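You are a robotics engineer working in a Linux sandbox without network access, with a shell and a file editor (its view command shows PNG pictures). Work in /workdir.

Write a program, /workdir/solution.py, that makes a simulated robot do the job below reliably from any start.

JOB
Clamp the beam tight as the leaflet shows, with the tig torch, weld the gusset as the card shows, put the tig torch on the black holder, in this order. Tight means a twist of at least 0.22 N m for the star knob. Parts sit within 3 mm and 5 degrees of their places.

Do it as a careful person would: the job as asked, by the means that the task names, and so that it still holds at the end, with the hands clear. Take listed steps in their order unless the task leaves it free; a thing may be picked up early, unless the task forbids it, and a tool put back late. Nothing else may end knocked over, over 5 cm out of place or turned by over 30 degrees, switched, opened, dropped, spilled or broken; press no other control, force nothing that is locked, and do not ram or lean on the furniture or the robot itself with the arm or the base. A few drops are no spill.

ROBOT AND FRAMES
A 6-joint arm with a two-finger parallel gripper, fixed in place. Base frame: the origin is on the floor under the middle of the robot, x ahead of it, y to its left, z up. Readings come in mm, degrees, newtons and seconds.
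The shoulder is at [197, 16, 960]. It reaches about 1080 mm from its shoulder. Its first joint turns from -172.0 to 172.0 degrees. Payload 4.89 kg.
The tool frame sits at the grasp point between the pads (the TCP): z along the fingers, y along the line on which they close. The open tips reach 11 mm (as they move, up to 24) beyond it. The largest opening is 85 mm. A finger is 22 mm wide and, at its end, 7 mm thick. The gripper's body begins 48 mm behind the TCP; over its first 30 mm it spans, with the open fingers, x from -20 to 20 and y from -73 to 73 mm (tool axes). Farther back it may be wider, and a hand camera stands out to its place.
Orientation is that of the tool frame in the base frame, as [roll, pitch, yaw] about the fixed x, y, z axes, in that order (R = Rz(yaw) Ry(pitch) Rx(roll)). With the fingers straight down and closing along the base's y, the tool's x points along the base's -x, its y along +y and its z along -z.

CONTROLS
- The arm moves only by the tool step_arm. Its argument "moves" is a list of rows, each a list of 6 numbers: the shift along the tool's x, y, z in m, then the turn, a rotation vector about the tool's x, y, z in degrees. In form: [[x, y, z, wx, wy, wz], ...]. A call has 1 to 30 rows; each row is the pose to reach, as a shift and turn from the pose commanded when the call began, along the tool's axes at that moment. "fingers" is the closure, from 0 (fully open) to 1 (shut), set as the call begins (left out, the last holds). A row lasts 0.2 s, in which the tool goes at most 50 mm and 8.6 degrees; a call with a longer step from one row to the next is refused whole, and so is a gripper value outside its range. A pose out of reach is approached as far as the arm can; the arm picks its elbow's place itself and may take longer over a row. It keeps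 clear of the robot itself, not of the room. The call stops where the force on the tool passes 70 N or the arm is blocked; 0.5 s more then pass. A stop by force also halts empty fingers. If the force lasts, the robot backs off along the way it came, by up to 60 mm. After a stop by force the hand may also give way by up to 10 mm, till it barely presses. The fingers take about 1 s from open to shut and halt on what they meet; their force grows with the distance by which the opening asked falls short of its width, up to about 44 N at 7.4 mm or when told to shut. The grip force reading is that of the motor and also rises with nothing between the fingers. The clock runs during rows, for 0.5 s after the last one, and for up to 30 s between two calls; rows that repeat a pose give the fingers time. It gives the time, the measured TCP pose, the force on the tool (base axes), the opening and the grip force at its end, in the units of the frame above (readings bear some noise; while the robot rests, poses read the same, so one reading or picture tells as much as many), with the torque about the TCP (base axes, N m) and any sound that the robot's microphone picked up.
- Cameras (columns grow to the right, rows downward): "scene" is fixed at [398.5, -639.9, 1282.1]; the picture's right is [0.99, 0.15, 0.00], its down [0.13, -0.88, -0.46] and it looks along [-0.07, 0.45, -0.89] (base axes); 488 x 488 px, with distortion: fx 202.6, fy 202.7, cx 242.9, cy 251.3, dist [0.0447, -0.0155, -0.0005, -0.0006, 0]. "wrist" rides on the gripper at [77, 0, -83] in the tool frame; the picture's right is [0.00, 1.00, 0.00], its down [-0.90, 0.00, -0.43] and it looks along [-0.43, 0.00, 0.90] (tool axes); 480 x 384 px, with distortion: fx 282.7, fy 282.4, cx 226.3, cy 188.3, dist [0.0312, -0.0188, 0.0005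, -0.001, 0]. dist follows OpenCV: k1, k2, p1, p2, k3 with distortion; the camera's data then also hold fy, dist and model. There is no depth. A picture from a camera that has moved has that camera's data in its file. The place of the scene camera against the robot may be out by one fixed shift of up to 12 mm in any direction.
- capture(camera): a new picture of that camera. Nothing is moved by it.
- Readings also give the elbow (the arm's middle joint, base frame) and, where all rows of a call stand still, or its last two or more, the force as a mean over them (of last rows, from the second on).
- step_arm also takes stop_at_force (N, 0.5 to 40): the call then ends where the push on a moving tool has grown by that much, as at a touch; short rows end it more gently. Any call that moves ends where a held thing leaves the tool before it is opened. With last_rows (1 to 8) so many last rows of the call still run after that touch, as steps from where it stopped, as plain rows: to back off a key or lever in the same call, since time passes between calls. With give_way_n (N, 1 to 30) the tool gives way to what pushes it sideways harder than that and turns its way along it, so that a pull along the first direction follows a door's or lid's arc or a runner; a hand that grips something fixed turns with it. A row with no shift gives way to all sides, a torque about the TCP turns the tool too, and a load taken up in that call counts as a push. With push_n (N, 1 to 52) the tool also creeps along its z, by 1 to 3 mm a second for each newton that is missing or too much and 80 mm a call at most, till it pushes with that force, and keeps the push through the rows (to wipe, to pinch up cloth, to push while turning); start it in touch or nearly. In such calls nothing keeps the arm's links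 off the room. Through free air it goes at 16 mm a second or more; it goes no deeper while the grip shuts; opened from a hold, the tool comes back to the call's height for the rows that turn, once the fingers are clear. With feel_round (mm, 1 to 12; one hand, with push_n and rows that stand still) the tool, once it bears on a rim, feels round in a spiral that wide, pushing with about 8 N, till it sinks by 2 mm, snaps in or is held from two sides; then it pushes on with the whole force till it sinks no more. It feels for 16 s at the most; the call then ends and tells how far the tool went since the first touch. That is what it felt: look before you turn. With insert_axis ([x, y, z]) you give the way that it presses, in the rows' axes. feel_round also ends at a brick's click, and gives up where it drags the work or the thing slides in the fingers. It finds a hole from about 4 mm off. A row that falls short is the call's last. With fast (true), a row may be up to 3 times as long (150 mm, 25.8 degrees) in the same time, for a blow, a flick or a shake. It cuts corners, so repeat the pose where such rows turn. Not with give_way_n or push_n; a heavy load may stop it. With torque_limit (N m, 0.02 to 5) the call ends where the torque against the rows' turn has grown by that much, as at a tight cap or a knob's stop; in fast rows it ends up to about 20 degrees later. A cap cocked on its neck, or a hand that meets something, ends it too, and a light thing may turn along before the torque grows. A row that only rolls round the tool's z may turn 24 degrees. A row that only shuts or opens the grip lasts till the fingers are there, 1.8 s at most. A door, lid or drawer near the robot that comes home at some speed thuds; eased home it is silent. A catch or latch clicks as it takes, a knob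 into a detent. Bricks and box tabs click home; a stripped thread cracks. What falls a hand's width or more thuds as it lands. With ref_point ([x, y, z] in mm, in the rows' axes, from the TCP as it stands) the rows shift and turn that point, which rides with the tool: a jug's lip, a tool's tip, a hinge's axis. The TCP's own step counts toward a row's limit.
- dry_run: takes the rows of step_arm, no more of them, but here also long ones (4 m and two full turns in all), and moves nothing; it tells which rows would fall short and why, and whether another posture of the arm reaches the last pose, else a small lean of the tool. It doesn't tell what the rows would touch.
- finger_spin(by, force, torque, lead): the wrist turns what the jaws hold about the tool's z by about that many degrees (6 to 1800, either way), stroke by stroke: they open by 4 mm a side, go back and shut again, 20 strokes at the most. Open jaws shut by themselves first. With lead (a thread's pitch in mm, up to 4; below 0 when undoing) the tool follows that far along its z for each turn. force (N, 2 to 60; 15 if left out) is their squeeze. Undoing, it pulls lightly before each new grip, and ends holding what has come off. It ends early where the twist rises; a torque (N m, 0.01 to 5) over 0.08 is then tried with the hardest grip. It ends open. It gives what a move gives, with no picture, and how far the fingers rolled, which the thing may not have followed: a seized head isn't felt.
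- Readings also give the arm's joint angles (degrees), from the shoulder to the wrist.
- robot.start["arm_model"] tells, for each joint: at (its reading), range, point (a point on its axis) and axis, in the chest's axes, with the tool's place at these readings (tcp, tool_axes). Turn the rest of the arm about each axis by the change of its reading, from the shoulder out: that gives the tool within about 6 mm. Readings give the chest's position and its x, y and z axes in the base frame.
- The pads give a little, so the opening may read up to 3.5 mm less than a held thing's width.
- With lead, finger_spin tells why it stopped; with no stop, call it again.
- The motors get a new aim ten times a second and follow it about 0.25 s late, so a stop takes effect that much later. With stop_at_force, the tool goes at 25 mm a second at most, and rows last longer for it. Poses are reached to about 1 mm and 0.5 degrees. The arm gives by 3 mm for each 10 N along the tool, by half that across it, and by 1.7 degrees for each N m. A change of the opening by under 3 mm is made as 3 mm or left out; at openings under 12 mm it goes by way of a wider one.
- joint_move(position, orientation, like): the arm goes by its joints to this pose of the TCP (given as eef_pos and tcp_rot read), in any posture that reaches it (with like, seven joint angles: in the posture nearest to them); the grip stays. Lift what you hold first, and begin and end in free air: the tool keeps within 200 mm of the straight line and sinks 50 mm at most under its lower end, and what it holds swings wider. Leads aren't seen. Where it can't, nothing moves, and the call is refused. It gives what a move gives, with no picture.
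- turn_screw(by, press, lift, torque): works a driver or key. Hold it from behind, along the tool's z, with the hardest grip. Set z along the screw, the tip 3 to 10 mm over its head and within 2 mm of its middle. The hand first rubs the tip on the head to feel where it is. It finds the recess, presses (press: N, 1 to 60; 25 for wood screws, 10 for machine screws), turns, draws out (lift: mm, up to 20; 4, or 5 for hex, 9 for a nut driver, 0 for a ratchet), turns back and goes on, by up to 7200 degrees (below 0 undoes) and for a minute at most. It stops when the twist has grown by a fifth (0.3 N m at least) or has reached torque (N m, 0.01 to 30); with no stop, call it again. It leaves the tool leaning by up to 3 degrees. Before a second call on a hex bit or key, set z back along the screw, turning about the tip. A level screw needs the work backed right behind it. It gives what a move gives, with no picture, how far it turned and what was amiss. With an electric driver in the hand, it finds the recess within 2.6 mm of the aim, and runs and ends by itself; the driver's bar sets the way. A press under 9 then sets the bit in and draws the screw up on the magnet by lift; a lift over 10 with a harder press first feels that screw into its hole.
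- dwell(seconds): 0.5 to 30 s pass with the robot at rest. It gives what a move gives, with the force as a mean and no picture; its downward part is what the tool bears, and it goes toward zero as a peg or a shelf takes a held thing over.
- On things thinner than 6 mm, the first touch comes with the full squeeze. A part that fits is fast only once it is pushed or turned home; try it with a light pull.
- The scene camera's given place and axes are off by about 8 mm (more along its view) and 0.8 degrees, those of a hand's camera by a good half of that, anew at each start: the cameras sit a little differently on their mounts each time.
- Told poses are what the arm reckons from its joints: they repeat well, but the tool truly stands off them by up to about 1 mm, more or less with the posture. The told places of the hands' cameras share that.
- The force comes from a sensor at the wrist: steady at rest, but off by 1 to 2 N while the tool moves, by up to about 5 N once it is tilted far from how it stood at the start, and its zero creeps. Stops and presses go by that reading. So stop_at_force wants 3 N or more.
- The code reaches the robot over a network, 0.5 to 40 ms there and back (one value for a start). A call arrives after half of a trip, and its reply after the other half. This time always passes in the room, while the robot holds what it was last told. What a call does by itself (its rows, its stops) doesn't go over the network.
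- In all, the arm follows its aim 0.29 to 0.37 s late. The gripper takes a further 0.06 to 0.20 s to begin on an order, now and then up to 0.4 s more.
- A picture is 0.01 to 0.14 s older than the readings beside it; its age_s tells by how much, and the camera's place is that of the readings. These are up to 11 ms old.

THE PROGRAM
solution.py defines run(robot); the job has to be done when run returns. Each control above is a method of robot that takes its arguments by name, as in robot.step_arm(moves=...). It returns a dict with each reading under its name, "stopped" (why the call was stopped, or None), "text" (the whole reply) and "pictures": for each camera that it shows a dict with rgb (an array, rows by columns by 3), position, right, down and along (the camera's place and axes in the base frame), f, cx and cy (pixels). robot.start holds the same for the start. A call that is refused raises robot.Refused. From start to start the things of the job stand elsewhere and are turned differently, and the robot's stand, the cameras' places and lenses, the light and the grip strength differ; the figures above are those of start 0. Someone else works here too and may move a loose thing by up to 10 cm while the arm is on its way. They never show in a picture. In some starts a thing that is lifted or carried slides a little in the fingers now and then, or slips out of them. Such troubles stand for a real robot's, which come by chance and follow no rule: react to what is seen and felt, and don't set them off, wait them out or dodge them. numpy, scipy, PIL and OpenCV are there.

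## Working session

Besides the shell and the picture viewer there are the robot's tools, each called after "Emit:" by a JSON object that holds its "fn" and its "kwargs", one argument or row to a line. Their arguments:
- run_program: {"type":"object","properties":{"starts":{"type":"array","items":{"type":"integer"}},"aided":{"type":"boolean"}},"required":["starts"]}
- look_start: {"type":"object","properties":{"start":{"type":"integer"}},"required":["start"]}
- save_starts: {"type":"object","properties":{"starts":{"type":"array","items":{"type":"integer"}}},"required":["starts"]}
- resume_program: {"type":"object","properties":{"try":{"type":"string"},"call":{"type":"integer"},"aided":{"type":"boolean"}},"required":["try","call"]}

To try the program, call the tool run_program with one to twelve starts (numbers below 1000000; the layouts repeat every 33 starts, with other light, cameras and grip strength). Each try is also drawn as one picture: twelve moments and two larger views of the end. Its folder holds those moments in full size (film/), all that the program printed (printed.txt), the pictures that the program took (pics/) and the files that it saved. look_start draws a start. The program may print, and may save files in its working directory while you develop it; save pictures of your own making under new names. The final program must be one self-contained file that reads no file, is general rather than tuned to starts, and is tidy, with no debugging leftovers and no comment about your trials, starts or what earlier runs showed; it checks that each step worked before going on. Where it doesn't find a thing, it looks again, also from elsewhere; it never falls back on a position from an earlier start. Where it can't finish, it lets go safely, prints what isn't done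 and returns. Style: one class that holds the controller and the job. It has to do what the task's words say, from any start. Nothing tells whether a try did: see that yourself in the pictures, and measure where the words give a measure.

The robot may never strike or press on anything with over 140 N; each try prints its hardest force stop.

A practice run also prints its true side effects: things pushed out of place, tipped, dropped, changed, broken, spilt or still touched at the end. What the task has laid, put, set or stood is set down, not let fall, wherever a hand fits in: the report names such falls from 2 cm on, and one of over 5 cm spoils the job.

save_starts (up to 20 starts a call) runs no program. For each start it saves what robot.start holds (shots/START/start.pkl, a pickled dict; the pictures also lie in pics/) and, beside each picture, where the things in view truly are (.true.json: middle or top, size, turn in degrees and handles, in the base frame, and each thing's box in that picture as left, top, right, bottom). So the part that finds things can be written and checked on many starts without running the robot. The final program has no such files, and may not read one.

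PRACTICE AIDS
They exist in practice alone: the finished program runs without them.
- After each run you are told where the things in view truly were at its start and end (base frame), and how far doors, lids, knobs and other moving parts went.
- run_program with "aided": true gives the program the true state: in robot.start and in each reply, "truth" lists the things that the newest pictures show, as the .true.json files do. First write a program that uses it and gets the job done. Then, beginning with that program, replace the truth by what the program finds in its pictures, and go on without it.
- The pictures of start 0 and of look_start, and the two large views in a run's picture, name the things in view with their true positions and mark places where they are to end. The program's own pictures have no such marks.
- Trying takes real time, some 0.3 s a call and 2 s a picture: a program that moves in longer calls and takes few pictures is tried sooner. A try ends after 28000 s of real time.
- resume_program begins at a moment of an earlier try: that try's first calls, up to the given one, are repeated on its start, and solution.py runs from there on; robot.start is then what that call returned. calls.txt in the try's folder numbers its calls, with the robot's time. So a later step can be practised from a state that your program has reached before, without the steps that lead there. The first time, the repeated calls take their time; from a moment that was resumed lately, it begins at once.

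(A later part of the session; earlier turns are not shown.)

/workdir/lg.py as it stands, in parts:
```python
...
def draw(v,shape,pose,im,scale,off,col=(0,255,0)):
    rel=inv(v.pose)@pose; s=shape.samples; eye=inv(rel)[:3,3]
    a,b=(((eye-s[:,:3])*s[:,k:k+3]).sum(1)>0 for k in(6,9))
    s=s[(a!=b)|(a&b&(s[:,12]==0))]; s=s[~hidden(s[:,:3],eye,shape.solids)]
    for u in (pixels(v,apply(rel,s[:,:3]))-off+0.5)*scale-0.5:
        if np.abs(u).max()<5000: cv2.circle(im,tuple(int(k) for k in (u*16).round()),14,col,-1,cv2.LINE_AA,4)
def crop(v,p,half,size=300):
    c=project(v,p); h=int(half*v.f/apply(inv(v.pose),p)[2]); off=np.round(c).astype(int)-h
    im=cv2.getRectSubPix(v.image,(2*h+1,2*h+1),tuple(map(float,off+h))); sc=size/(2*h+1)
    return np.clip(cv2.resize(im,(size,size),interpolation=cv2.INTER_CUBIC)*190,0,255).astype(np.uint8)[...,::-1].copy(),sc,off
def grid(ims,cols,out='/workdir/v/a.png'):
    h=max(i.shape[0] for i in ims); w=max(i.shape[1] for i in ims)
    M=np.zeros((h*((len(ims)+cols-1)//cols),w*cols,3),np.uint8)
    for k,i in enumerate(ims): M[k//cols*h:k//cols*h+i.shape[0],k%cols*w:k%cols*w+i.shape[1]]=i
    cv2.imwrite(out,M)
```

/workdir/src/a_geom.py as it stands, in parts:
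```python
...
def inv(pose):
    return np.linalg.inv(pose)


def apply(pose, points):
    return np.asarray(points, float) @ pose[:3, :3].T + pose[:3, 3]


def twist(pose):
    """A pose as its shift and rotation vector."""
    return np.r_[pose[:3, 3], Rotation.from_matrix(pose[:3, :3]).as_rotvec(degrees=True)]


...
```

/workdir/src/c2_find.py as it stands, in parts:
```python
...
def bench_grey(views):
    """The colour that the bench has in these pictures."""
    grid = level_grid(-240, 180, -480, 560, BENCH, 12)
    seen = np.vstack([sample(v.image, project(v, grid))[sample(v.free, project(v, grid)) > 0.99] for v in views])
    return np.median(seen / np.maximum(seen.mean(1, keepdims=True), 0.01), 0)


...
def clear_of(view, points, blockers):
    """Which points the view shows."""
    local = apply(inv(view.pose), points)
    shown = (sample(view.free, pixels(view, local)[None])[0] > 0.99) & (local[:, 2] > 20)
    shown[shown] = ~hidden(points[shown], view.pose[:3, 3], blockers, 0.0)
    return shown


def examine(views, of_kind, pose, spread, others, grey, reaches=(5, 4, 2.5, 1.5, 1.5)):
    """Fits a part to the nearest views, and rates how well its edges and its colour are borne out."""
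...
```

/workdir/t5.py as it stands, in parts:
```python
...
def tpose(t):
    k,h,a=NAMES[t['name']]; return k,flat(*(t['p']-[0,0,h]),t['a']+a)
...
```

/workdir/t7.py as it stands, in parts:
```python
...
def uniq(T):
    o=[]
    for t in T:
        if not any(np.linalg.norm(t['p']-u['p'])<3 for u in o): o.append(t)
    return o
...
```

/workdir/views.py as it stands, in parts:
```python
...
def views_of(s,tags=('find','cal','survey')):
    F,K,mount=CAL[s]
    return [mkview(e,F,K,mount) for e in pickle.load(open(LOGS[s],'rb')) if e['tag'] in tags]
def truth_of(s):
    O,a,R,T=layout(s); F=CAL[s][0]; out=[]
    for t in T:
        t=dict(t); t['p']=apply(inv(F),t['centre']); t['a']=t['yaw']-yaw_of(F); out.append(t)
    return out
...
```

```bash
cd /workdir && cat src/d_job.py; cat src/dev.py; cat src/run5.py
```

```text
# -------------------------------------------------------------------------------------- the job

CAMERA = np.array([77.0, 0.0, -83.0])
SIGHT = unit([-0.25, 0.0, 0.97])


class Unfinished(Exception):
    """The job can't go on."""


class WeldJob:
    """Holds the arm's state and what is known of the bench, and does the job."""

    def __init__(self, robot):
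        self.robot, self.reply = robot, robot.start
        self.frame = np.eye(4)
        self.aim = self.tool()
        self.opening = FULL_OPENING
        self.mounts, self.correction, self.margin = [], np.eye(4), 20
        self.fixed, self.loose, self.seated, self.load = [], [], [], None

    # ---- moving

    def tool(self):
        pose = shift(*self.reply["eef_pos"])
        pose[:3, :3] = Rotation.from_euler("xyz", self.reply["tcp_rot"], degrees=True).as_matrix()
        return inv(self.frame) @ pose

    def joints(self, pose):
        return joints_for(self.frame @ pose)

    def send(self, poses, **options):
        """Goes through the poses, one a row, and tells whether it got to the last."""
        for first in range(0, len(poses), 30):
            batch = poses[first:first + 30]
            rows = [(twist(inv(self.aim) @ p) * [0.001, 0.001, 0.001, 1, 1, 1]).tolist() for p in batch]
            self.reply = self.robot.step_arm(moves=rows, **options)
            if self.reply["stopped"] or "out of reach" in self.reply["text"]:
                self.aim = self.tool()
                return False
            self.aim = batch[-1]
        return True

    def glide(self, goal, step=20.0, **options):
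        """Moves straight to a pose, by about step mm a row."""
        way = twist(inv(self.aim) @ goal)
        count = int(max(np.linalg.norm(way[:3]) / step, np.linalg.norm(way[3:]) / 6)) + 1
        return self.send([self.aim @ untwist(way * (k + 1) / count) for k in range(count)], **options)

    def rise(self, height, step=20.0, **options):
        return self.glide(shift(z=height) @ self.aim, step, **options)

    def settle(self, goal):
        """Trims the aim till the tool stands at a pose."""
        for _ in range(5):
            error = twist(inv(self.tool()) @ goal)
            if np.abs(error[:3]).max() < 0.35 and np.abs(error[3:]).max() < 0.2:
                break
            self.send([self.aim @ untwist(error)] * 2)

    def fingers(self, opening):
        """Opens the fingers that far; 0 shuts them on what is between them."""
        self.send([self.aim], fingers=float(np.clip(1 - opening / FULL_OPENING, 0, 1)))
        self.opening = opening or self.reply["width"]

    def obstacles(self, but=None):
        return self.fixed + [t.body for t in self.loose + self.seated if t is not but]

    def room(self, tool, opening, shapes):
        """How much room hand and arm have in a pose; below 0 where it is blocked or out of reach."""
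        q = self.joints(tool)
        if q is None:
            return -99.0
        if not shapes:
            return 30.0
        balls = posture(q)[1]
        centres = apply(inv(self.frame), balls[:, :3])
        if apply(tool, hand_points(round(opening)))[:, 2].min() < BENCH + 1.4 or centres[:, 2].min() < BENCH + 70:
            return -1.0
        return min(hand_clearance(tool, opening, shapes), clearance(centres, shapes, balls[:, 3]) - 5)

    def carried_points(self):
        return apply(self.load.hold, self.load.kind.shape.samples[::2, :3]) if self.load else np.zeros((0, 3))

    def raised(self, pose, level):
        """The pose lifted till hand and load are above a level, and drawn in as far as reach needs."""
        lowest = apply(pose, np.vstack([hand_points(round(self.opening)), self.carried_points()]))[:, 2].min()
        pose = shift(z=max(level - lowest, 0)) @ pose
        inward = turn(z=self.radial(pose[:3, 3]))[:3, 0] * -10
        return next((p for p in (shift(*inward * k) @ pose for k in range(12)) if self.joints(p) is not None), None)

    def swing(self, start, goal):
        """The poses on the way from one pose to another as the joints turn evenly."""
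        first, last = self.joints(start), self.joints(goal)
        pace = 28 if self.load else 44
        count = int(max(np.abs(last - first).max() / 8, np.linalg.norm(goal[:3, 3] - start[:3, 3]) / pace)) + 1
        while True:
            poses = [inv(self.frame) @ posture(q)[0] for q in np.linspace(first, last, count + 1)]
            steps = np.array([twist(inv(a) @ b) for a, b in zip(poses, poses[1:])]).reshape(-1, 2, 3)
            if (np.linalg.norm(steps, axis=2) < (pace, 8)).all():
                return poses
            count += 1 + count // 8

    def route(self, goal):
        """The lowest way to a pose that keeps clear of everything: up, across and down."""
        shapes, carried = self.obstacles(), self.carried_points()
        for level in (BENCH + 20, 20, 45, 65, 85, 110, 140, 190, 260, 330):
            start, end = self.raised(self.aim, level), self.raised(goal, level)
            if start is None or end is None:
                continue
            poses = self.swing(start, end)
            checks = poses + [mean_pose(pair) for pair in zip(poses, poses[1:])]
            if all(self.room(p, self.opening, shapes) > 10 and (not self.load or clearance(apply(p, carried), shapes) > 10)
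                   for p in checks):
                return line(self.aim, start, 20) + poses[1:] + line(end, goal, 20)
        raise Unfinished("there is no free way for the arm")

    def travel(self, goal):
        return self.send(self.route(goal))

    # ---- looking

    def look(self):
        picture = self.robot.capture(camera="wrist")["pictures"]["wrist"]
        told = shift(*picture["position"])
        told[:3, :3] = Rotation.from_matrix(np.array([picture[k] for k in ("right", "down", "along")]).T).as_matrix()
        told = inv(self.frame) @ told
        self.mounts.append(inv(self.tool()) @ told)
        view = Record(image=straightened(picture), f=picture["f"], centre=np.array([picture["cx"], picture["cy"]]),
                      pose=told @ self.correction, tool=told @ inv(mean_pose(self.mounts[:40])), opening=self.reply["width"])
        view.free = free_mask(view, self.margin)
        return view

    def radial(self, point):
        """The heading that points from the shoulder to a point."""
        out = np.asarray(point) - apply(inv(self.frame), SHOULDER)
        return np.degrees(np.arctan2(out[1], out[0]))

    def viewpoint(self, point, distance, heading=None, lean=10):
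        """A free pose from which the camera sees a point, as near to the heading and lean as can be."""
        heading = self.radial(point) if heading is None else heading
        options = [(abs(tip) + abs(off) / 2 + more / 3, distance + more, heading + off, lean + tip)
                   for tip in range(-60, 31, 10) for off in (0, -30, 30, -60, 60, -90, 90, 180) for more in (0, 50, 110)]
        shapes = self.obstacles()
        for _, away, toward, slant in sorted(options):
            pose = hand(*point, toward, slant) @ shift(*(-away * SIGHT - CAMERA))
            if -52 < slant < 45 and self.joints(shift(z=30) @ pose) is not None and self.room(pose, FULL_OPENING, shapes) > 20:
                return pose
        raise Unfinished("a place on the bench can't be seen")

    def look_at(self, point, distance, heading=None, lean=10):
        self.travel(self.viewpoint(point, distance, heading, lean))
        return self.look()

    def find_jig(self):
        bearing = self.radial(self.aim[:3, 3])
        for radius, heading in product((720, 560, 880), sorted((0, -25, 25, -50, 50), key=lambda h: abs(h - bearing))):
            point = apply(flat(SHOULDER[0], 0, 760, heading), (radius, 0, 0))
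            for needed, distance in ((3, 420), (6, 380)):
                view = self.look_at(point, distance, heading)
                jig, count = jig_from_spots(ring_spots(view, point), view.pose[:3, 3])
                if count >= 5:
                    return jig
                if count < needed:
                    break
                point, heading = jig[:3, 3], yaw_of(jig)
        raise Unfinished("the jig wasn't found")

    def move_frame(self, pose):
        self.frame, self.aim = self.frame @ pose, inv(pose) @ self.aim

    def calibrate(self):
        """Makes the jig the frame of all poses, and finds how the camera sits on its mount."""
        self.move_frame(self.find_jig())
        self.fixed = FURNITURE + [TORCH_ROOM]
        views = [self.look_at((x, y, 0), distance, heading, lean) for x, y, distance, heading, lean in (
            (-10, 140, 300, -90, 0), (-35, 145, 165, -90, 0), (-35, 145, 165, 0, 0), (-10, 140, 215, 0, 25),
            (-35, 145, 165, 90, 0), (-10, 0, 330, 90, -10), (-35, -145, 165, 90, 0), (-35, -145, 165, 0, 0),
            (-10, -140, 215, 0, -25), (-35, -145, 165, -90, 0))]
        found = calibrated(views)
        if found is None or found.error > 0.6:
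            raise Unfinished("the jig's rings couldn't be measured")
        self.move_frame(found.jig)
        self.correction, self.margin = found.mount, 4
        return found

    # ---- planning

    def fit_cost(self, tool, width, gaps, part, shapes):
        """How tight it is for the hand to come down round a part, and the opening for it; None if it can't."""
        if any(self.joints(shift(z=z) @ tool) is None for z in (-4, 0, 50)):
            return None
        options = []
        for gap in gaps:
            opening = max(width + 2 * gap, 14)
            room = self.room(tool, opening, shapes)
            if room > 1.2 and hand_clearance(tool, opening, [part]) > 1.2:
                room = min(room, *(self.room(shift(z=z) @ tool, opening, shapes) for z in (20, 45)))
                if room > 1.2:
                    options.append((0.6 * max(4.5 - room, 0) + 0.25 * (gaps[0] - gap), opening))
            if options and options[-1][0] < 0.01:
                break
        return min(options, default=None)

    def plan(self, part, places, most_tilt=60):
        """The best grip that takes a part to one of the places, or None."""
        shapes, best, known = self.obstacles(but=part), None, {}
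        for grip in grips(part):
            if best and grip.cost >= best.cost:
                break
            ends = [(place, place @ inv(grip.hold)) for place in places]
            ends = [(place, tool) for place, tool in ends if tool[2, 2] < 0 and tilt(tool) < most_tilt]
            taking = ends and self.fit_cost(grip.tool, grip.width, (7, 4.5, 2.5), part.body, shapes)
            if not taking:
                continue
            roll = self.joints(grip.tool)[5]
            for place, tool in ends:
                q = self.joints(tool)
                if q is None:
                    continue
                cost = grip.cost + taking[0] + (tilt(tool) / 30) ** 2 + (abs(roll) + abs(q[5]) + abs(q[5] - roll)) / 900
                if best and cost >= best.cost:
                    continue
                key = tool.round(1).tobytes()
                if key not in known:
                    known[key] = self.fit_cost(tool, grip.width, (4, 2.5), placed(part.kind.shape, place), shapes)
                if known[key] and (not best or cost + known[key][0] < best.cost):
                    best = Record(part=part, grip=grip, opening=taking[1], place=place, release=known[key][1],
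                                  cost=cost + known[key][0])
        return best

    def plan_seating(self, part, place):
        return self.plan(part, [place @ t for t in part.kind.turns], 2 if part.kind is KNOBS else 60)


def line(start, goal, step):
    """The poses on the straight way from one pose to another, about step mm apart."""
    way = twist(inv(start) @ goal)
    count = int(np.ceil(max(np.linalg.norm(way[:3]) / step, np.linalg.norm(way[3:]) / 6) - 1e-6))
    return [start @ untwist(way * (k + 1) / count) for k in range(count)]
import pickle,time
np.set_printoptions(suppress=True,linewidth=200,precision=2)
NAMES={'locating pin':(PINS,22.5,0),'short square tube':(TUBES,12.5,90),'flat bar':(BARS,12.5,90),'channel rib':(RIBS,12.5,0),'gusset':(GUSSETS,13,90),'clamp strap':(STRAPS,6,0),'star knob':(KNOBS,12.5,0)}
class Dev(WeldJob):
    def __init__(s,robot):
        super().__init__(robot); s.log=[]; s.tag=''; s.truth=robot.start.get('truth'); s.ncall=0
        class R:
            def __getattr__(_,k):
                f=getattr(robot,k)
                if not callable(f) or k=='Refused': return f
                def g(**a):
                    o=f(**a); s.ncall+=1
                    if k=='capture': s.truth=o.get('truth'); s.pic=o['pictures'][a['camera']]
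                    elif k!='step_arm' or o['stopped'] or 'push_n' in a or 'heard' in o['text'] or 'sound' in o['text']: s.say('   reply',k,o['text'].replace('\n',' | ')[:700])
                    return o
                return g
        s.robot=R(); s.out=open('dev.txt','w')
    def say(s,*a): print(f'[{s.ncall} t={s.reply["t"]:.0f}]',*a,file=s.out,flush=True)
    def look(s):
        v=super().look()
        s.log.append(dict(tag=s.tag,call=s.ncall,pic=s.pic,pose=v.pose,tool=v.tool,opening=v.opening,frame=s.frame,truth=s.truth,hold=s.load.hold if s.load else None))
        return v
    def dump(s): pickle.dump(s.log,open('log.pkl','wb'))
    def true_things(s):
        out=[]
        for t in s.truth or []:
            if t['name'] in NAMES and 'centre' in t and t['tilt']<20:
                k,h,a=NAMES[t['name']]; out.append(thing(k,flat(*(apply(inv(s.frame),t['centre'])-[0,0,h]),t['yaw']+a-yaw_of(s.frame))))
        return out
def run(robot):
    a=Dev(robot)
    try: go(a)
    finally: a.dump()
def go(a):
    a.tag='cal'; f=a.calibrate(); a.say('cal',twist(f.mount),f.error,f.count,twist(a.frame))
    a.tag='torch'
    for p,d,h,l in(((-157,-215,30),150,0,-35),((-157,-300,50),190,0,-35),((-157,-300,70),170,0,10),((-157,-215,30),150,-90,-30),((-157,-360,50),170,90,-30)): a.look_at(p,d,h,l)
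    a.tag='survey'
    for y in(-300,0,300):
        a.look_at((-20,y,0),450)
        for t in a.true_things():
            if not any(np.linalg.norm(t.pose[:3,3]-u.pose[:3,3])<5 for u in a.loose): a.loose.append(t)
    a.say(len(a.loose),'things')
    for k in KIT:
        for place in k.places:
            t0=time.time()
            plans=[p for p in(a.plan_seating(t,place) for t in a.loose if t.kind is k) if p]
            p=min(plans,key=lambda p:p.cost); part=p.part
            a.say('=====',k.name,place[:3,3],'from',twist(part.pose),'cost',round(p.cost,2),'open',p.opening,p.release,'plan s',round(time.time()-t0,1))
            a.tag='pre '+k.name
            a.fingers(85)
            mid=apply(part.pose,(0,0,12)); h=yaw_of(p.grip.tool)+180
            V=[a.look_at(apply(part.pose,(0,y,12)),190,h+90) for y in (-130,130)] if k in(TUBES,BARS) else [a.look_at(mid,175,h)]
            near=min((t for t in a.true_things() if t.kind is k),key=lambda t:np.linalg.norm(t.pose[:3,3]-part.pose[:3,3]))
            if np.linalg.norm(near.pose[:3,3]-part.pose[:3,3])>3: a.say('MOVED?',twist(near.pose)); part.pose=near.pose
            f=fit_pose(V,k.shape,part.pose,[3,3,0.3,0,0,0 if k is PINS else 15 if k is KNOBS else 3],[q for s in a.obstacles(part) for q in s.solids])
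            a.say('refit',twist(inv(part.pose)@f.pose),round(f.support,2))
            part.pose=f.pose; part.body=placed(k.shape,f.pose)
            p=a.plan_seating(part,place)
            a.fingers(p.opening); a.travel(shift(z=35)@p.grip.tool)
            ok=a.glide(p.grip.tool,4,stop_at_force=7)
            a.fingers(0); a.say('gripped',ok,a.reply['width'],a.reply['grip_force'],a.reply['wrist_force'],'err',twist(inv(p.grip.tool)@a.tool()))
            a.loose=[t for t in a.loose if t is not part]; a.load=Record(kind=k,hold=inv(a.tool())@part.pose)
            a.load.hold[1,3]=p.grip.hold[1,3]
            above=lambda h:shift(z=h)@p.place@inv(a.load.hold)
            a.travel(above(k.entry+12)); a.tag='held '+k.name
            v=a.look()
            f=fit_pose([v],k.shape,v.tool@a.load.hold,[2,2,2,3,3,0 if k is PINS else 3],reaches=(10,7,4,2.5,1.5))
            a.say('in hand',twist(inv(v.tool@a.load.hold)@f.pose),round(f.support,2),round(f.seen),'w',a.reply['width'],'F',a.reply['wrist_force'],a.reply['wrist_torque'])
            d=np.clip(f.pose[:3,3]-(v.tool@a.load.hold)[:3,3],-4,4)
            if k in(PINS,GUSSETS,STRAPS,KNOBS,RIBS): a.load.hold=inv(v.tool)@shift(d[0],d[1],0)@v.tool@a.load.hold
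            a.glide(above(k.entry+2.5)); e0=a.tool()[:3,3]-above(k.entry+2.5)[:3,3]; n=a.ncall
            a.settle(above(k.entry+2.5)); a.say('settle',e0,a.ncall-n,a.tool()[:3,3]-above(k.entry+2.5)[:3,3])
            a.rise(-k.entry-5.5,1.5,stop_at_force=6)
            off=lambda:twist(inv(p.place)@a.tool()@a.load.hold)
            a.say('down',off(),'F',a.reply['wrist_force'],a.reply['wrist_torque'])
            if off()[2]>2 :
                a.send([a.aim]*3,push_n=15,feel_round=4); a.aim=a.tool()
                a.say('felt',off(),'F',a.reply['wrist_force'])
            a.tag='down '+k.name; a.look()
            if k is KNOBS:
                for i in range(3):
                    a.reply=a.robot.finger_spin(by=1440,force=25,torque=0.4,lead=1.25); a.aim=a.tool(); a.say('spun',off())
                    if 'twist' in a.reply['text']: break
            a.fingers(p.release if k is not KNOBS else 46); a.load=None
            a.seated.append(thing(k,p.place)); a.rise(50); a.fingers(85); a.tag='after '+k.name; a.look()
            a.say('truth',[twist(inv(p.place)@t.pose) for t in a.true_things() if t.kind is k and np.linalg.norm(t.pose[:3,3]-place[:3,3])<30])
```

```bash
cd /workdir; for f in t9.py off.py t_cal.py views.py lg.py lv.py show.sh lay.py; do echo "#### $f"; cat $f; done; cat src/run4.py; ls v shots | head -120
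```

```text
#### t9.py
from t7 import *
find_parts.__globals__['DEBUG']=len(sys.argv)==2
out={}
for s in map(int,sys.argv[1:]):
    V=views_of(s,('cal','survey')); T=uniq(truth_of(s)); t0=time.time(); grey=bench_grey(V)
    F=find_parts(V,area,{k.name:len(k.places) for k in KIT},[],grey)
    o=[]
    for t in F:
        c=apply(t.pose,t.kind.middle); d=min([(c-u['p'] for u in T if u['name'] in NAMES and NAMES[u['name']][0] is t.kind)][0],key=np.linalg.norm)
        o.append(f'{t.kind.name[:3]} {np.linalg.norm(d):.1f}'+(f'/t{tilt(t.pose):.0f}' if tilt(t.pose)>1.5 else ''))
    print(s,len(F),' '.join(o),round(time.time()-t0),flush=True)
    pickle.dump([(t.kind.name,t.pose) for t in F],open(f'v/found{s}.pkl','wb'))
#### off.py
# offline helpers: rebuild views from logs
import pickle,glob,sys,numpy as np,cv2
np.set_printoptions(suppress=True,linewidth=200,precision=2)
def load_src(*names):
    g={'__name__':'sol'}
    for n in names: exec(compile(open(f'/workdir/src/{n}.py').read(),n,'exec'),g)
    return g
from lay import layout
LOGS={int(f.split('start')[1].split('/')[0]):f for f in sorted(glob.glob('/workdir/runs/009_start*/log.pkl')+glob.glob('/workdir/runs/010_start*/log.pkl'))}
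#### t_cal.py
from off import *
globals().update({k:v for k,v in load_src('a_geom','b_arm','b2_cell','c_see','c2_find','d_job0').items() if k!='__name__'})
from scipy.optimize import least_squares
def ring_middle(view, point, reach):
    step=0.4
    half=reach+14
    grid=level_grid(point[0]-half,point[0]+half,point[1]-half,point[1]+half,point[2],step)
    uv=project(view,grid)
    level=sample(view.image,uv)
    yellow=level[...,:2].mean(2)-level[...,2]
    radius=np.hypot(*np.mgrid[-34:35,-34:35])*step
    band=(np.abs(radius-9.75)<3.4).astype(np.float32)
    pattern=np.clip((1.65-np.abs(radius-9.75))/0.7,-1,1).astype(np.float32)
    score=np.nan_to_num(cv2.matchTemplate(yellow,pattern,cv2.TM_CCOEFF_NORMED,mask=band),posinf=0,neginf=0)
    i,j=np.unravel_index(score.argmax(),score.shape)
    if score[i,j]<0.6 or min(i,j,len(score)-1-i,len(score)-1-j)<1: return None
    if sample(view.free,uv[i:i+69,j:j+69])[band>0].min()<0.5: return None
    off=[(c-a)/(4*b-2*a-2*c) for a,b,c in (score[i-1:i+2,j],score[i,j-1:j+2])]
    return project(view,grid[i+34,j+34]+[off[0]*step,off[1]*step,0]),score[i,j]
def mkview(e,frame,corr,mount,margin=3):
    p=e['pic']
    told=shift(*p['position']); told[:3,:3]=Rotation.from_matrix(np.array([p[k] for k in('right','down','along')]).T).as_matrix()
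    told=inv(frame)@told
    v=Record(image=straightened(p),f=p['f'],centre=np.array([p['cx'],p['cy']]),pose=told@corr,tool=told@inv(mount),opening=e['reply']['width'])
    v.free=free_mask(v,margin); return v
def toolof(r):
    pose=shift(*r['eef_pos']); pose[:3,:3]=Rotation.from_euler('xyz',r['tcp_rot'],degrees=True).as_matrix(); return pose
def toldof(p):
    told=shift(*p['position']); told[:3,:3]=Rotation.from_matrix(np.array([p[k] for k in('right','down','along')]).T).as_matrix(); return told
if __name__=='__main__':
  out={}
  for s,f in LOGS.items():
    L=pickle.load(open(f,'rb'))
    mount=mean_pose([inv(toolof(e['reply']))@toldof(e['pic']) for e in L])
    C=[e for e in L if e['tag']=='cal']; frame=C[0]['frame']; corr=np.eye(4)
    x=np.zeros(10)
    split=lambda x:(flat(*x[:4]),untwist(x[4:]))
    spread=np.array([8,8,8,1.5,4,4,5,.5,.5,.5])
    V0=[mkview(e,frame,corr,mount,10) for e in C]
    for reach in(16,3):
        V=[mkview(e,frame@split(x)[0],split(x)[1],mount,10) for e in C]
        obs=[(v0,np.r_[h,0],r[0],r[1]) for v0,v in zip(V0,V) for h in HOLES for r in[ring_middle(v,np.r_[h,0],reach)] if r]
        def res(x):
            J,K=split(x)
            return np.r_[np.concatenate([pixels(v,apply(inv(v.pose@K)@J,h))-uv for v,h,uv,_ in obs])/0.3,x/spread]
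        sol=least_squares(res,x,loss='soft_l1'); x=sol.x
    O,a,R,T=layout(s)
    F=frame@split(x)[0]
    cov=np.linalg.inv(sol.jac.T@sol.jac)
    print(s,len(C),len(obs),'rms px',(np.std(sol.fun[:-10])*.3).round(2),'minsc',round(min(o[3] for o in obs),2),'jig err',np.r_[(F[:2,3]-O)@R,F[2,3]-758,yaw_of(F)-np.degrees(a)],'he',x[4:],'sd',np.sqrt(np.diag(cov))[[0,2,4,5,6]])
    out[s]=(F,split(x)[1],mount)
  pickle.dump(out,open('cal.pkl','wb'))
#### views.py
from t_cal import *
CAL=pickle.load(open('/workdir/cal.pkl','rb'))
def views_of(s,tags=('find','cal','survey')):
    F,K,mount=CAL[s]
    return [mkview(e,F,K,mount) for e in pickle.load(open(LOGS[s],'rb')) if e['tag'] in tags]
def truth_of(s):
    O,a,R,T=layout(s); F=CAL[s][0]; out=[]
    for t in T:
        t=dict(t); t['p']=apply(inv(F),t['centre']); t['a']=t['yaw']-yaw_of(F); out.append(t)
    return out
def ortho(V,x0,x1,y0,y1,z,step):
    g=level_grid(x0,x1,y0,y1,z,step); acc=np.zeros(g.shape,np.float32); W=np.zeros(g.shape[:2],np.float32)+1e-20
    for v in V:
        uv=project(v,g); d=v.pose[:3,3]-g; dist=np.linalg.norm(d,axis=2)
        w=sample(v.free,uv)*(d[...,2]/dist)**30*(200/dist)**4
        acc+=sample(v.image,uv)*w[...,None]; W+=w
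    return (np.clip(acc/W[...,None]*190,0,255).astype(np.uint8))[::-1,::-1,::-1].copy()
if __name__=='__main__':
    ims=[]
    for s in LOGS:
        im=ortho(views_of(s),-290,330,-560,640,0,2.0); cv2.putText(im,str(s),(5,20),0,.7,(0,0,255),2); ims.append(im)
    ims.append(np.median(ims,0).astype(np.uint8))
    cv2.imwrite('v/a.png',np.vstack([np.hstack(ims[i:i+3]) for i in range(0,15,3)]))
#### lg.py
from off import *
globals().update({k:v for k,v in load_src('a_geom','b_arm','b2_cell','c_see','c2_find','d_job').items() if k!='__name__'})
def view_of(e):
    p=e['pic']; v=Record(image=straightened(p),f=p['f'],centre=np.array([p['cx'],p['cy']]),pose=e['pose'],tool=e['tool'],opening=e['opening'],tag=e['tag'],call=e['call'],hold=e['hold'],truth=e['truth'],frame=e['frame'])
    v.free=free_mask(v,4); return v
def logviews(run,pat=''):
    import re
    return [view_of(e) for e in pickle.load(open(f'/workdir/runs/{run}/log.pkl','rb')) if re.search(pat,e['tag'])]
def rect(v,o,ex,ey,w,h,res,tick=10):
    X,Y=np.meshgrid(np.arange(0,w,res),np.arange(0,h,res)); P=np.array(o)+X[...,None]*np.array(ex)+Y[...,None]*np.array(ey)
    im=cv2.remap(v.image,project(v,P).astype(np.float32),None,cv2.INTER_CUBIC); im=(np.clip(im*0.8,0,1)**0.7*255).astype(np.uint8)[...,::-1].copy()
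    for a in np.arange(0,w,tick):
        cv2.putText(im,f'{(np.array(o)+a*np.array(ex))@np.abs(ex):.0f}',(int(a/res),10),0,.33,(0,0,255),1)
        for b in np.arange(0,h,tick): cv2.circle(im,(int(a/res),int(b/res)),1,(0,255,0),-1)
    for b in np.arange(tick,h,tick): cv2.putText(im,f'{(np.array(o)+b*np.array(ey))@np.abs(ey):.0f}',(0,int(b/res)),0,.33,(0,0,255),1)
    return im
def draw(v,shape,pose,im,scale,off,col=(0,255,0)):
    rel=inv(v.pose)@pose; s=shape.samples; eye=inv(rel)[:3,3]
    a,b=(((eye-s[:,:3])*s[:,k:k+3]).sum(1)>0 for k in(6,9))
    s=s[(a!=b)|(a&b&(s[:,12]==0))]; s=s[~hidden(s[:,:3],eye,shape.solids)]
    for u in (pixels(v,apply(rel,s[:,:3]))-off+0.5)*scale-0.5:
        if np.abs(u).max()<5000: cv2.circle(im,tuple(int(k) for k in (u*16).round()),14,col,-1,cv2.LINE_AA,4)
def crop(v,p,half,size=300):
    c=project(v,p); h=int(half*v.f/apply(inv(v.pose),p)[2]); off=np.round(c).astype(int)-h
    im=cv2.getRectSubPix(v.image,(2*h+1,2*h+1),tuple(map(float,off+h))); sc=size/(2*h+1)
    return np.clip(cv2.resize(im,(size,size),interpolation=cv2.INTER_CUBIC)*190,0,255).astype(np.uint8)[...,::-1].copy(),sc,off
def grid(ims,cols,out='/workdir/v/a.png'):
    h=max(i.shape[0] for i in ims); w=max(i.shape[1] for i in ims)
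    M=np.zeros((h*((len(ims)+cols-1)//cols),w*cols,3),np.uint8)
    for k,i in enumerate(ims): M[k//cols*h:k//cols*h+i.shape[0],k%cols*w:k%cols*w+i.shape[1]]=i
    cv2.imwrite(out,M)
#### lv.py
import pickle,sys,cv2,numpy as np
# lv.py run cols scale pattern [first last]
L=pickle.load(open(sys.argv[1]+'/log.pkl','rb')); cols=int(sys.argv[2]); sc=float(sys.argv[3])
import re
E=[e for e in L if re.search(sys.argv[4],e['tag'])]
if len(sys.argv)>5: E=[e for e in E if int(sys.argv[5])<=e['call']<=int(sys.argv[6])]
ims=[]
for e in E:
    im=cv2.resize(np.array(e['pic']['rgb'],np.uint8)[::-1,::-1,::-1].copy(),None,fx=sc,fy=sc,interpolation=cv2.INTER_CUBIC if sc>1 else cv2.INTER_AREA)
    cv2.putText(im,f"{e['call']} {e['tag']}",(3,14),0,.5,(0,255,255),1); ims.append(im)
while len(ims)%cols: ims.append(ims[0]*0)
cv2.imwrite('v/a.png',np.vstack([np.hstack(ims[i:i+cols]) for i in range(0,len(ims),cols)]))
#### show.sh
#!/bin/bash
sed -E 's/ \| (joint angles|elbow|joints allow[^:]*|chest position|chest axes|tcp_rot|eef_pos): \[[^|]*//g; s/t: [0-9.]+ ?//; s/the force on the tool changed by as much as was asked; the commanded pose now lies on the row.s line, as far along as the tool got/FORCE/' "$1" | cut -c1-${2:-330}
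#### lay.py
import json,pickle,sys,numpy as np,cv2
def layout(s):
    T={}
    for ss in (s%33,s%33+33):
      for c in('scene','wrist'):
        try: th=json.load(open(f'/workdir/shots/{ss}/pics/000_{c}.true.json'))['things']
        except FileNotFoundError: continue
        for t in th:
            if 'centre' in t and t['name']!='tig torch lead': T[(t['name'],tuple(t['centre']))]=t
    tt=[t for t in T.values() if t['name']=='tig torch'][0]
    a=np.radians(tt['yaw']+90);R=np.array([[np.cos(a),-np.sin(a)],[np.sin(a),np.cos(a)]])
    O=np.array(tt['centre'][:2])+R@[157.3,298.2]
    return O,a,R,list(T.values())
if __name__=='__main__':
    im=np.full((700,1400,3),255,np.uint8)
    P=lambda p:(int(700-p[1]),int(350-p[0]))
    def rect(c,sz,yaw,col):
        a=np.radians(yaw);R=np.array([[np.cos(a),-np.sin(a)],[np.sin(a),np.cos(a)]])
        cv2.polylines(im,[np.array([P(c+R@(np.array(k)*sz[:2]/2)) for k in[(1,1),(1,-1),(-1,-1),(-1,1)]])],True,col,1)
    col={'locating pin':(255,0,0),'short square tube':(200,200,200),'flat bar':(150,200,150),'channel rib':(0,0,0),'gusset':(200,0,200),'clamp strap':(0,200,220),'star knob':(0,0,255),'tig torch':(255,150,0)}
    rect(np.zeros(2),np.array([152,400]),0,(0,100,100));rect(np.array([46,329.5]),np.array([88,157]),0,(0,100,200));rect(np.array([-126.5,20]),np.array([33,242]),0,(0,100,200))
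    rng={}
    for s in range(33):
        O,a,R,T=layout(s)
        for t in T:
            p=(np.array(t['centre'][:2])-O)@R
            rng.setdefault(t['name'],[]).append(p)
            rect(p,np.array(t['size']),t['yaw']-np.degrees(a),col[t['name']])
            if t['tilt']: cv2.circle(im,P(p),14,(0,160,0),2); cv2.putText(im,str(s),P(p+[10,-14]),0,.6,(0,120,0),2)
        print(s,O.round(),round(np.degrees(a)),end=' | ')
    print()
    for k,v in rng.items(): print(k,np.min(v,0).round(),np.max(v,0).round())
    cv2.imwrite('v/b.png',im)
import pickle
class Dev(WeldJob):
    def __init__(s,robot):
        super().__init__(robot); s.log=[]; s.tag=''
        cap=robot.capture
        class R:
            def __getattr__(_,k): return getattr(robot,k)
            def capture(_,camera):
                o=cap(camera=camera)
                s.log.append(dict(tag=s.tag,pic=o['pictures'][camera],reply={k:v for k,v in s.reply.items() if k not in('pictures','truth')},truth=o.get('truth'),frame=s.frame,corr=s.correction))
                return o
        s.robot=R()
def run(robot):
    np.set_printoptions(suppress=True,linewidth=200)
    a=Dev(robot); a.tag='find'
    a.move_frame(a.find_jig()); a.tag='cal'
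    a.calibrate(); a.tag='survey'
    for i,x in enumerate((-180,-20,140)):
        ys=np.linspace(-420,500,7) if i!=1 else np.linspace(-343,423,6)[::-1]
        for y in ys:
            a.travel(a.viewpoint((x,y,BENCH),300)); a.look()
    pickle.dump(a.log,open('log.pkl','wb'))
shots:
0
1
10
11
12
13
14
15
16
17
18
19
2
20
21
22
23
24
25
26
27
28
29
3
30
31
32
33
34
35
36
4
5
6
7
8
9

v:
a.png
b.png
c.png
found2.pkl
```

View /workdir/start0/pics/000_scene.png

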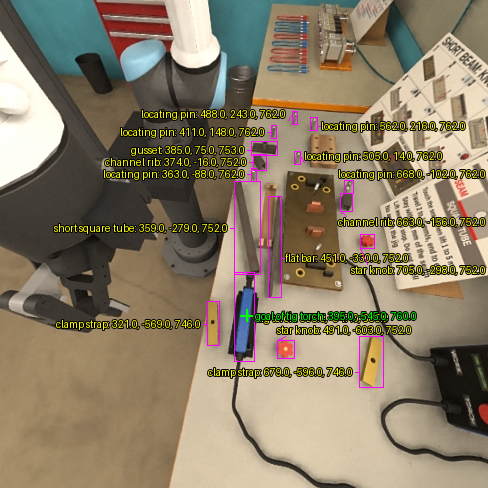

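```bash
cd /workdir && cat t7.py; python3 t9.py 2 2>&1 | tail -90
```

```text
from t5 import *
import time
area=(-262,215,-500,590)
def uniq(T):
    o=[]
    for t in T:
        if not any(np.linalg.norm(t['p']-u['p'])<3 for u in o): o.append(t)
    return o
if __name__=='__main__':
 for s in map(int,sys.argv[1:]):
    V=views_of(s,('cal','survey')); T=uniq(truth_of(s)); t0=time.time()
    grey=bench_grey(V)
    V=[without(v,[JIG,HOLDER,TORCH_ROOM],[PIN_RACK,BAR_RACK,BENCH_TOP]) for v in V]
    print('start',s)
    for k in (STRAPS,KNOBS,GUSSETS,TUBES,BARS,RIBS,PINS):
        mine=[t for t in T if t['name'] in NAMES and NAMES[t['name']][0] is k]
        for r,rest in enumerate(k.rests if k is PINS else k.rests[:1]):
            if r<2: levels=lru_cache(None)(lambda z:level_maps(V,area,z,k.colour,grey))
            G=guesses(levels,area,k,rest,BENCH,9 if k is PINS else 5)
            o=[]
            for sc,P in G:
                c=apply(P,k.middle); d=[np.linalg.norm(c-t['p']) for t in mine]
                o.append(f'{sc:.2f}'+(f'*{min(d):.0f}' if d and min(d)<12 else f'({c[0]:.0f},{c[1]:.0f})' if r and len(o)<3 else ''))
            if k in(BARS,PINS) or s==2: print('  ',k.name,r,len(mine),' '.join(o),'t',round(time.time()-t0,1))
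            if r==0: V=[without(v,[placed(k.shape,tpose(t)[1]) for t in mine if t['tilt']<20]) for v in V]
    strap True [ -79. -310.  -13.] 2 0.86 0.80 565 True
    strap True [136.   0. -13.] 1 0.82 0.77 377 True
    strap True [ -72. -267.  -12.] 3 0.40 0.44 586 0
    strap True [113.  47. -13.] 2 0.37 0.31 471 0
    star knob True [-211. -236.   -5.] 1 0.73 0.80 218 True
    star knob True [  44. -344.   -6.] 2 0.72 0.80 454 True
    star knob True [  27. -339.   -7.] 1 0.31 0.34 389 0
    gusset True [-163.  418.   -4.] 0 0.79 0.43 524 True
    gusset True [-155.  448.   -5.] 1 0.36 0.65 502 0
    gusset True [-192.  215.   -7.] 2 0.28 0.58 686 0
    square tube True [-173.  108.   -6.] 5 0.60 0.76 1109 True
    square tube True [-172.   93.   -6.] 5 0.52 0.74 1078 0
    square tube True [-177.  149.   -5.] 3 0.50 0.64 1132 0
    flat bar True [-127.   20.   -2.] 1 0.60 0.52 1153 True
    flat bar True [-126.  -89.   -1.] 1 0.35 0.31 1223 0
    flat bar True [199. 119.  -0.] 8 0.27 0.11 1291 0
    rib True [-73. 275.  -6.] 2 0.77 0.72 410 True
    rib True [-77. 415.  -6.] 1 0.71 0.79 402 True
    rib True [200. 232. -12.] 1 0.47 0.23 348 0
    rib True [195. 258.  -0.] 3 0.43 0.22 393 0
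    pin True [-220.  307.    4.] 0 0.65 0.54 183 True
    pin True [-220.  307.    4.] 1 0.65 0.54 183 True
    pin True [-118.  208.    4.] 0 0.67 0.48 289 True
    pin True [ -7. 369.   4.] 0 0.63 0.53 205 True
    pin True [ -7. 369.   4.] 0 0.62 0.53 207 True
    pin True [ 17. 443.   4.] 1 0.65 0.43 201 True
    pin True [115. 205.   4.] 1 0.61 0.48 272 0
    pin True [115. 204.   4.] 1 0.61 0.47 271 0
    pin True [-118.  208.    4.] 0 0.62 0.44 250 0
    pin True [ 17. 443.   4.] 1 0.63 0.43 225 0
    pin True [-93.  79.   8.] 0 0.34 0.56 185 0
    pin True [-88.  81.   3.] 1 0.31 0.45 186 0
    pin True [200. 146.   8.] 0 0.31 0.42 320 0
    pin True [-86.  65.   2.] 1 0.28 0.20 187 0
    pin True [-110.   91.   10.] 0 0.26 0.12 126 0
    pin True [-92.  99.   9.] 1 0.21 0.07 189 0
2 15 str 1.6/t2 str 1.6 sta 0.6 sta 0.8/t2 gus 0.2 squ 1.3/t5 fla 0.3 rib 0.8/t2 rib 0.6 pin 0.8 pin 0.8 pin 0.5 pin 0.4 pin 0.2 pin 0.5 10
```

```bash
cd /workdir && cat t5.py; cat > t10.py <<'EOF'
from t7 import *
import lg
s=int(sys.argv[1]); name=sys.argv[2]
V=views_of(s,('cal','survey')); T=uniq(truth_of(s))
t=[t for t in T if t['name']==name][0]; k,P=tpose(t)
print(t, twist(P))
ims=[]
for y in (-140,0,140):
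    p=apply(P,(0,y,12))
    VV=[v for v in V if clear_of(v,p[None],()).all()]
    VV=sorted(VV,key=lambda v:np.linalg.norm(v.pose[:3,3]-p))[:3]
    for v in VV:
        im,sc,off=lg.crop(v,p,35,300); im2=im.copy(); lg.draw(v,k.shape,P,im2,sc,off); ims+= [im,im2]
lg.grid(ims,6)
for sp in ([3,3,0.3,0,0,1],[3,3,2,0,0,1],[3,3,2,.3,2,1]):
    f=examine(V,k,P,sp,(),bench_grey(V)); print(twist(inv(P)@f.pose),f.support)
EOF
python3 t10.py 2 "short square tube"
```

```text
from views import *
def draw(v,shape,pose,im,scale,off,col=(0,255,0)):
    rel=inv(v.pose)@pose; s=shape.samples; eye=inv(rel)[:3,3]
    a,b=(((eye-s[:,:3])*s[:,k:k+3]).sum(1)>0 for k in(6,9))
    s=s[(a!=b)|(a&b&(s[:,12]==0))]; s=s[~hidden(s[:,:3],eye,shape.solids)]
    for u in (pixels(v,apply(rel,s[:,:3]))-off+0.5)*scale-0.5: cv2.circle(im,tuple(int(k) for k in (u*16).round()),14,col,-1,cv2.LINE_AA,4)
def crop(v,p,half,size=300):
    c=project(v,p); h=int(half*v.f/apply(inv(v.pose),p)[2]); off=np.round(c).astype(int)-h
    im=cv2.getRectSubPix(v.image,(2*h+1,2*h+1),tuple(map(float,off+h))); sc=size/(2*h+1)
    return np.clip(cv2.resize(im,(size,size),interpolation=cv2.INTER_CUBIC)*190,0,255).astype(np.uint8)[...,::-1].copy(),sc,off
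NAMES={'locating pin':(PINS,22.5,0),'short square tube':(TUBES,12.5,90),'flat bar':(BARS,12.5,90),'channel rib':(RIBS,12.5,0),'gusset':(GUSSETS,13,90),'clamp strap':(STRAPS,6,0),'star knob':(KNOBS,12.5,0)}
def tpose(t):
    k,h,a=NAMES[t['name']]; return k,flat(*(t['p']-[0,0,h]),t['a']+a)
if __name__=='__main__':
  s=int(sys.argv[1]); V=views_of(s); rows=[]; seen=set()
  for t in truth_of(s):
    if t['name'] not in NAMES or t['tilt']: continue
    k,P=tpose(t)
    W=sorted([v for v in V if sample(v.free,project(v,t['p'])[None,None])[0,0]>.5 and np.linalg.norm(v.pose[:3,3]-t['p'])<400],key=lambda v:np.linalg.norm(v.pose[:3,3]-t['p']))[:5]
    f=fit_pose(W,k.shape,P,[3,3,1,0,0,0 if k is PINS else 15 if k is KNOBS else 3],reaches=(3,2.5,1.5,1.5))
    print(k.name,len(W),twist(inv(P)@f.pose),round(f.support,2),round(f.seen))
    if k.name not in seen and k not in (TUBES,BARS):
        seen.add(k.name); r=[]
        for v in (W*5)[:5]:
            im,sc,off=crop(v,t['p'],55 if k in(GUSSETS,STRAPS) else 32); draw(v,k.shape,f.pose,im,sc,off); r.append(im)
        rows.append(np.hstack(r))
  cv2.imwrite('v/a.png',np.vstack(rows))
{'name': 'short square tube', 'centre': [578.0, -192.0, 752.0], 'size': [320.0, 25.0, 25.0], 'yaw': -85.0, 'tilt': 0, 'foot_top_z': [740.0, 765.0], 'box': [129, 181, 343, 218], 'p': array([-173.93,  107.82,   -5.46]), 'a': np.float64(-85.0208437446304)} [-173.93  107.82  -17.96    0.      0.      4.98]
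[-0.32 -0.03  0.09  0.    0.    0.01] 0.5698911187419059
[-0.26 -0.01 -0.19  0.    0.   -0.01] 0.5548816705204287
[ 0.9  -0.2   0.97 -0.41 -3.13 -0.07] 0.6298507540256597
```

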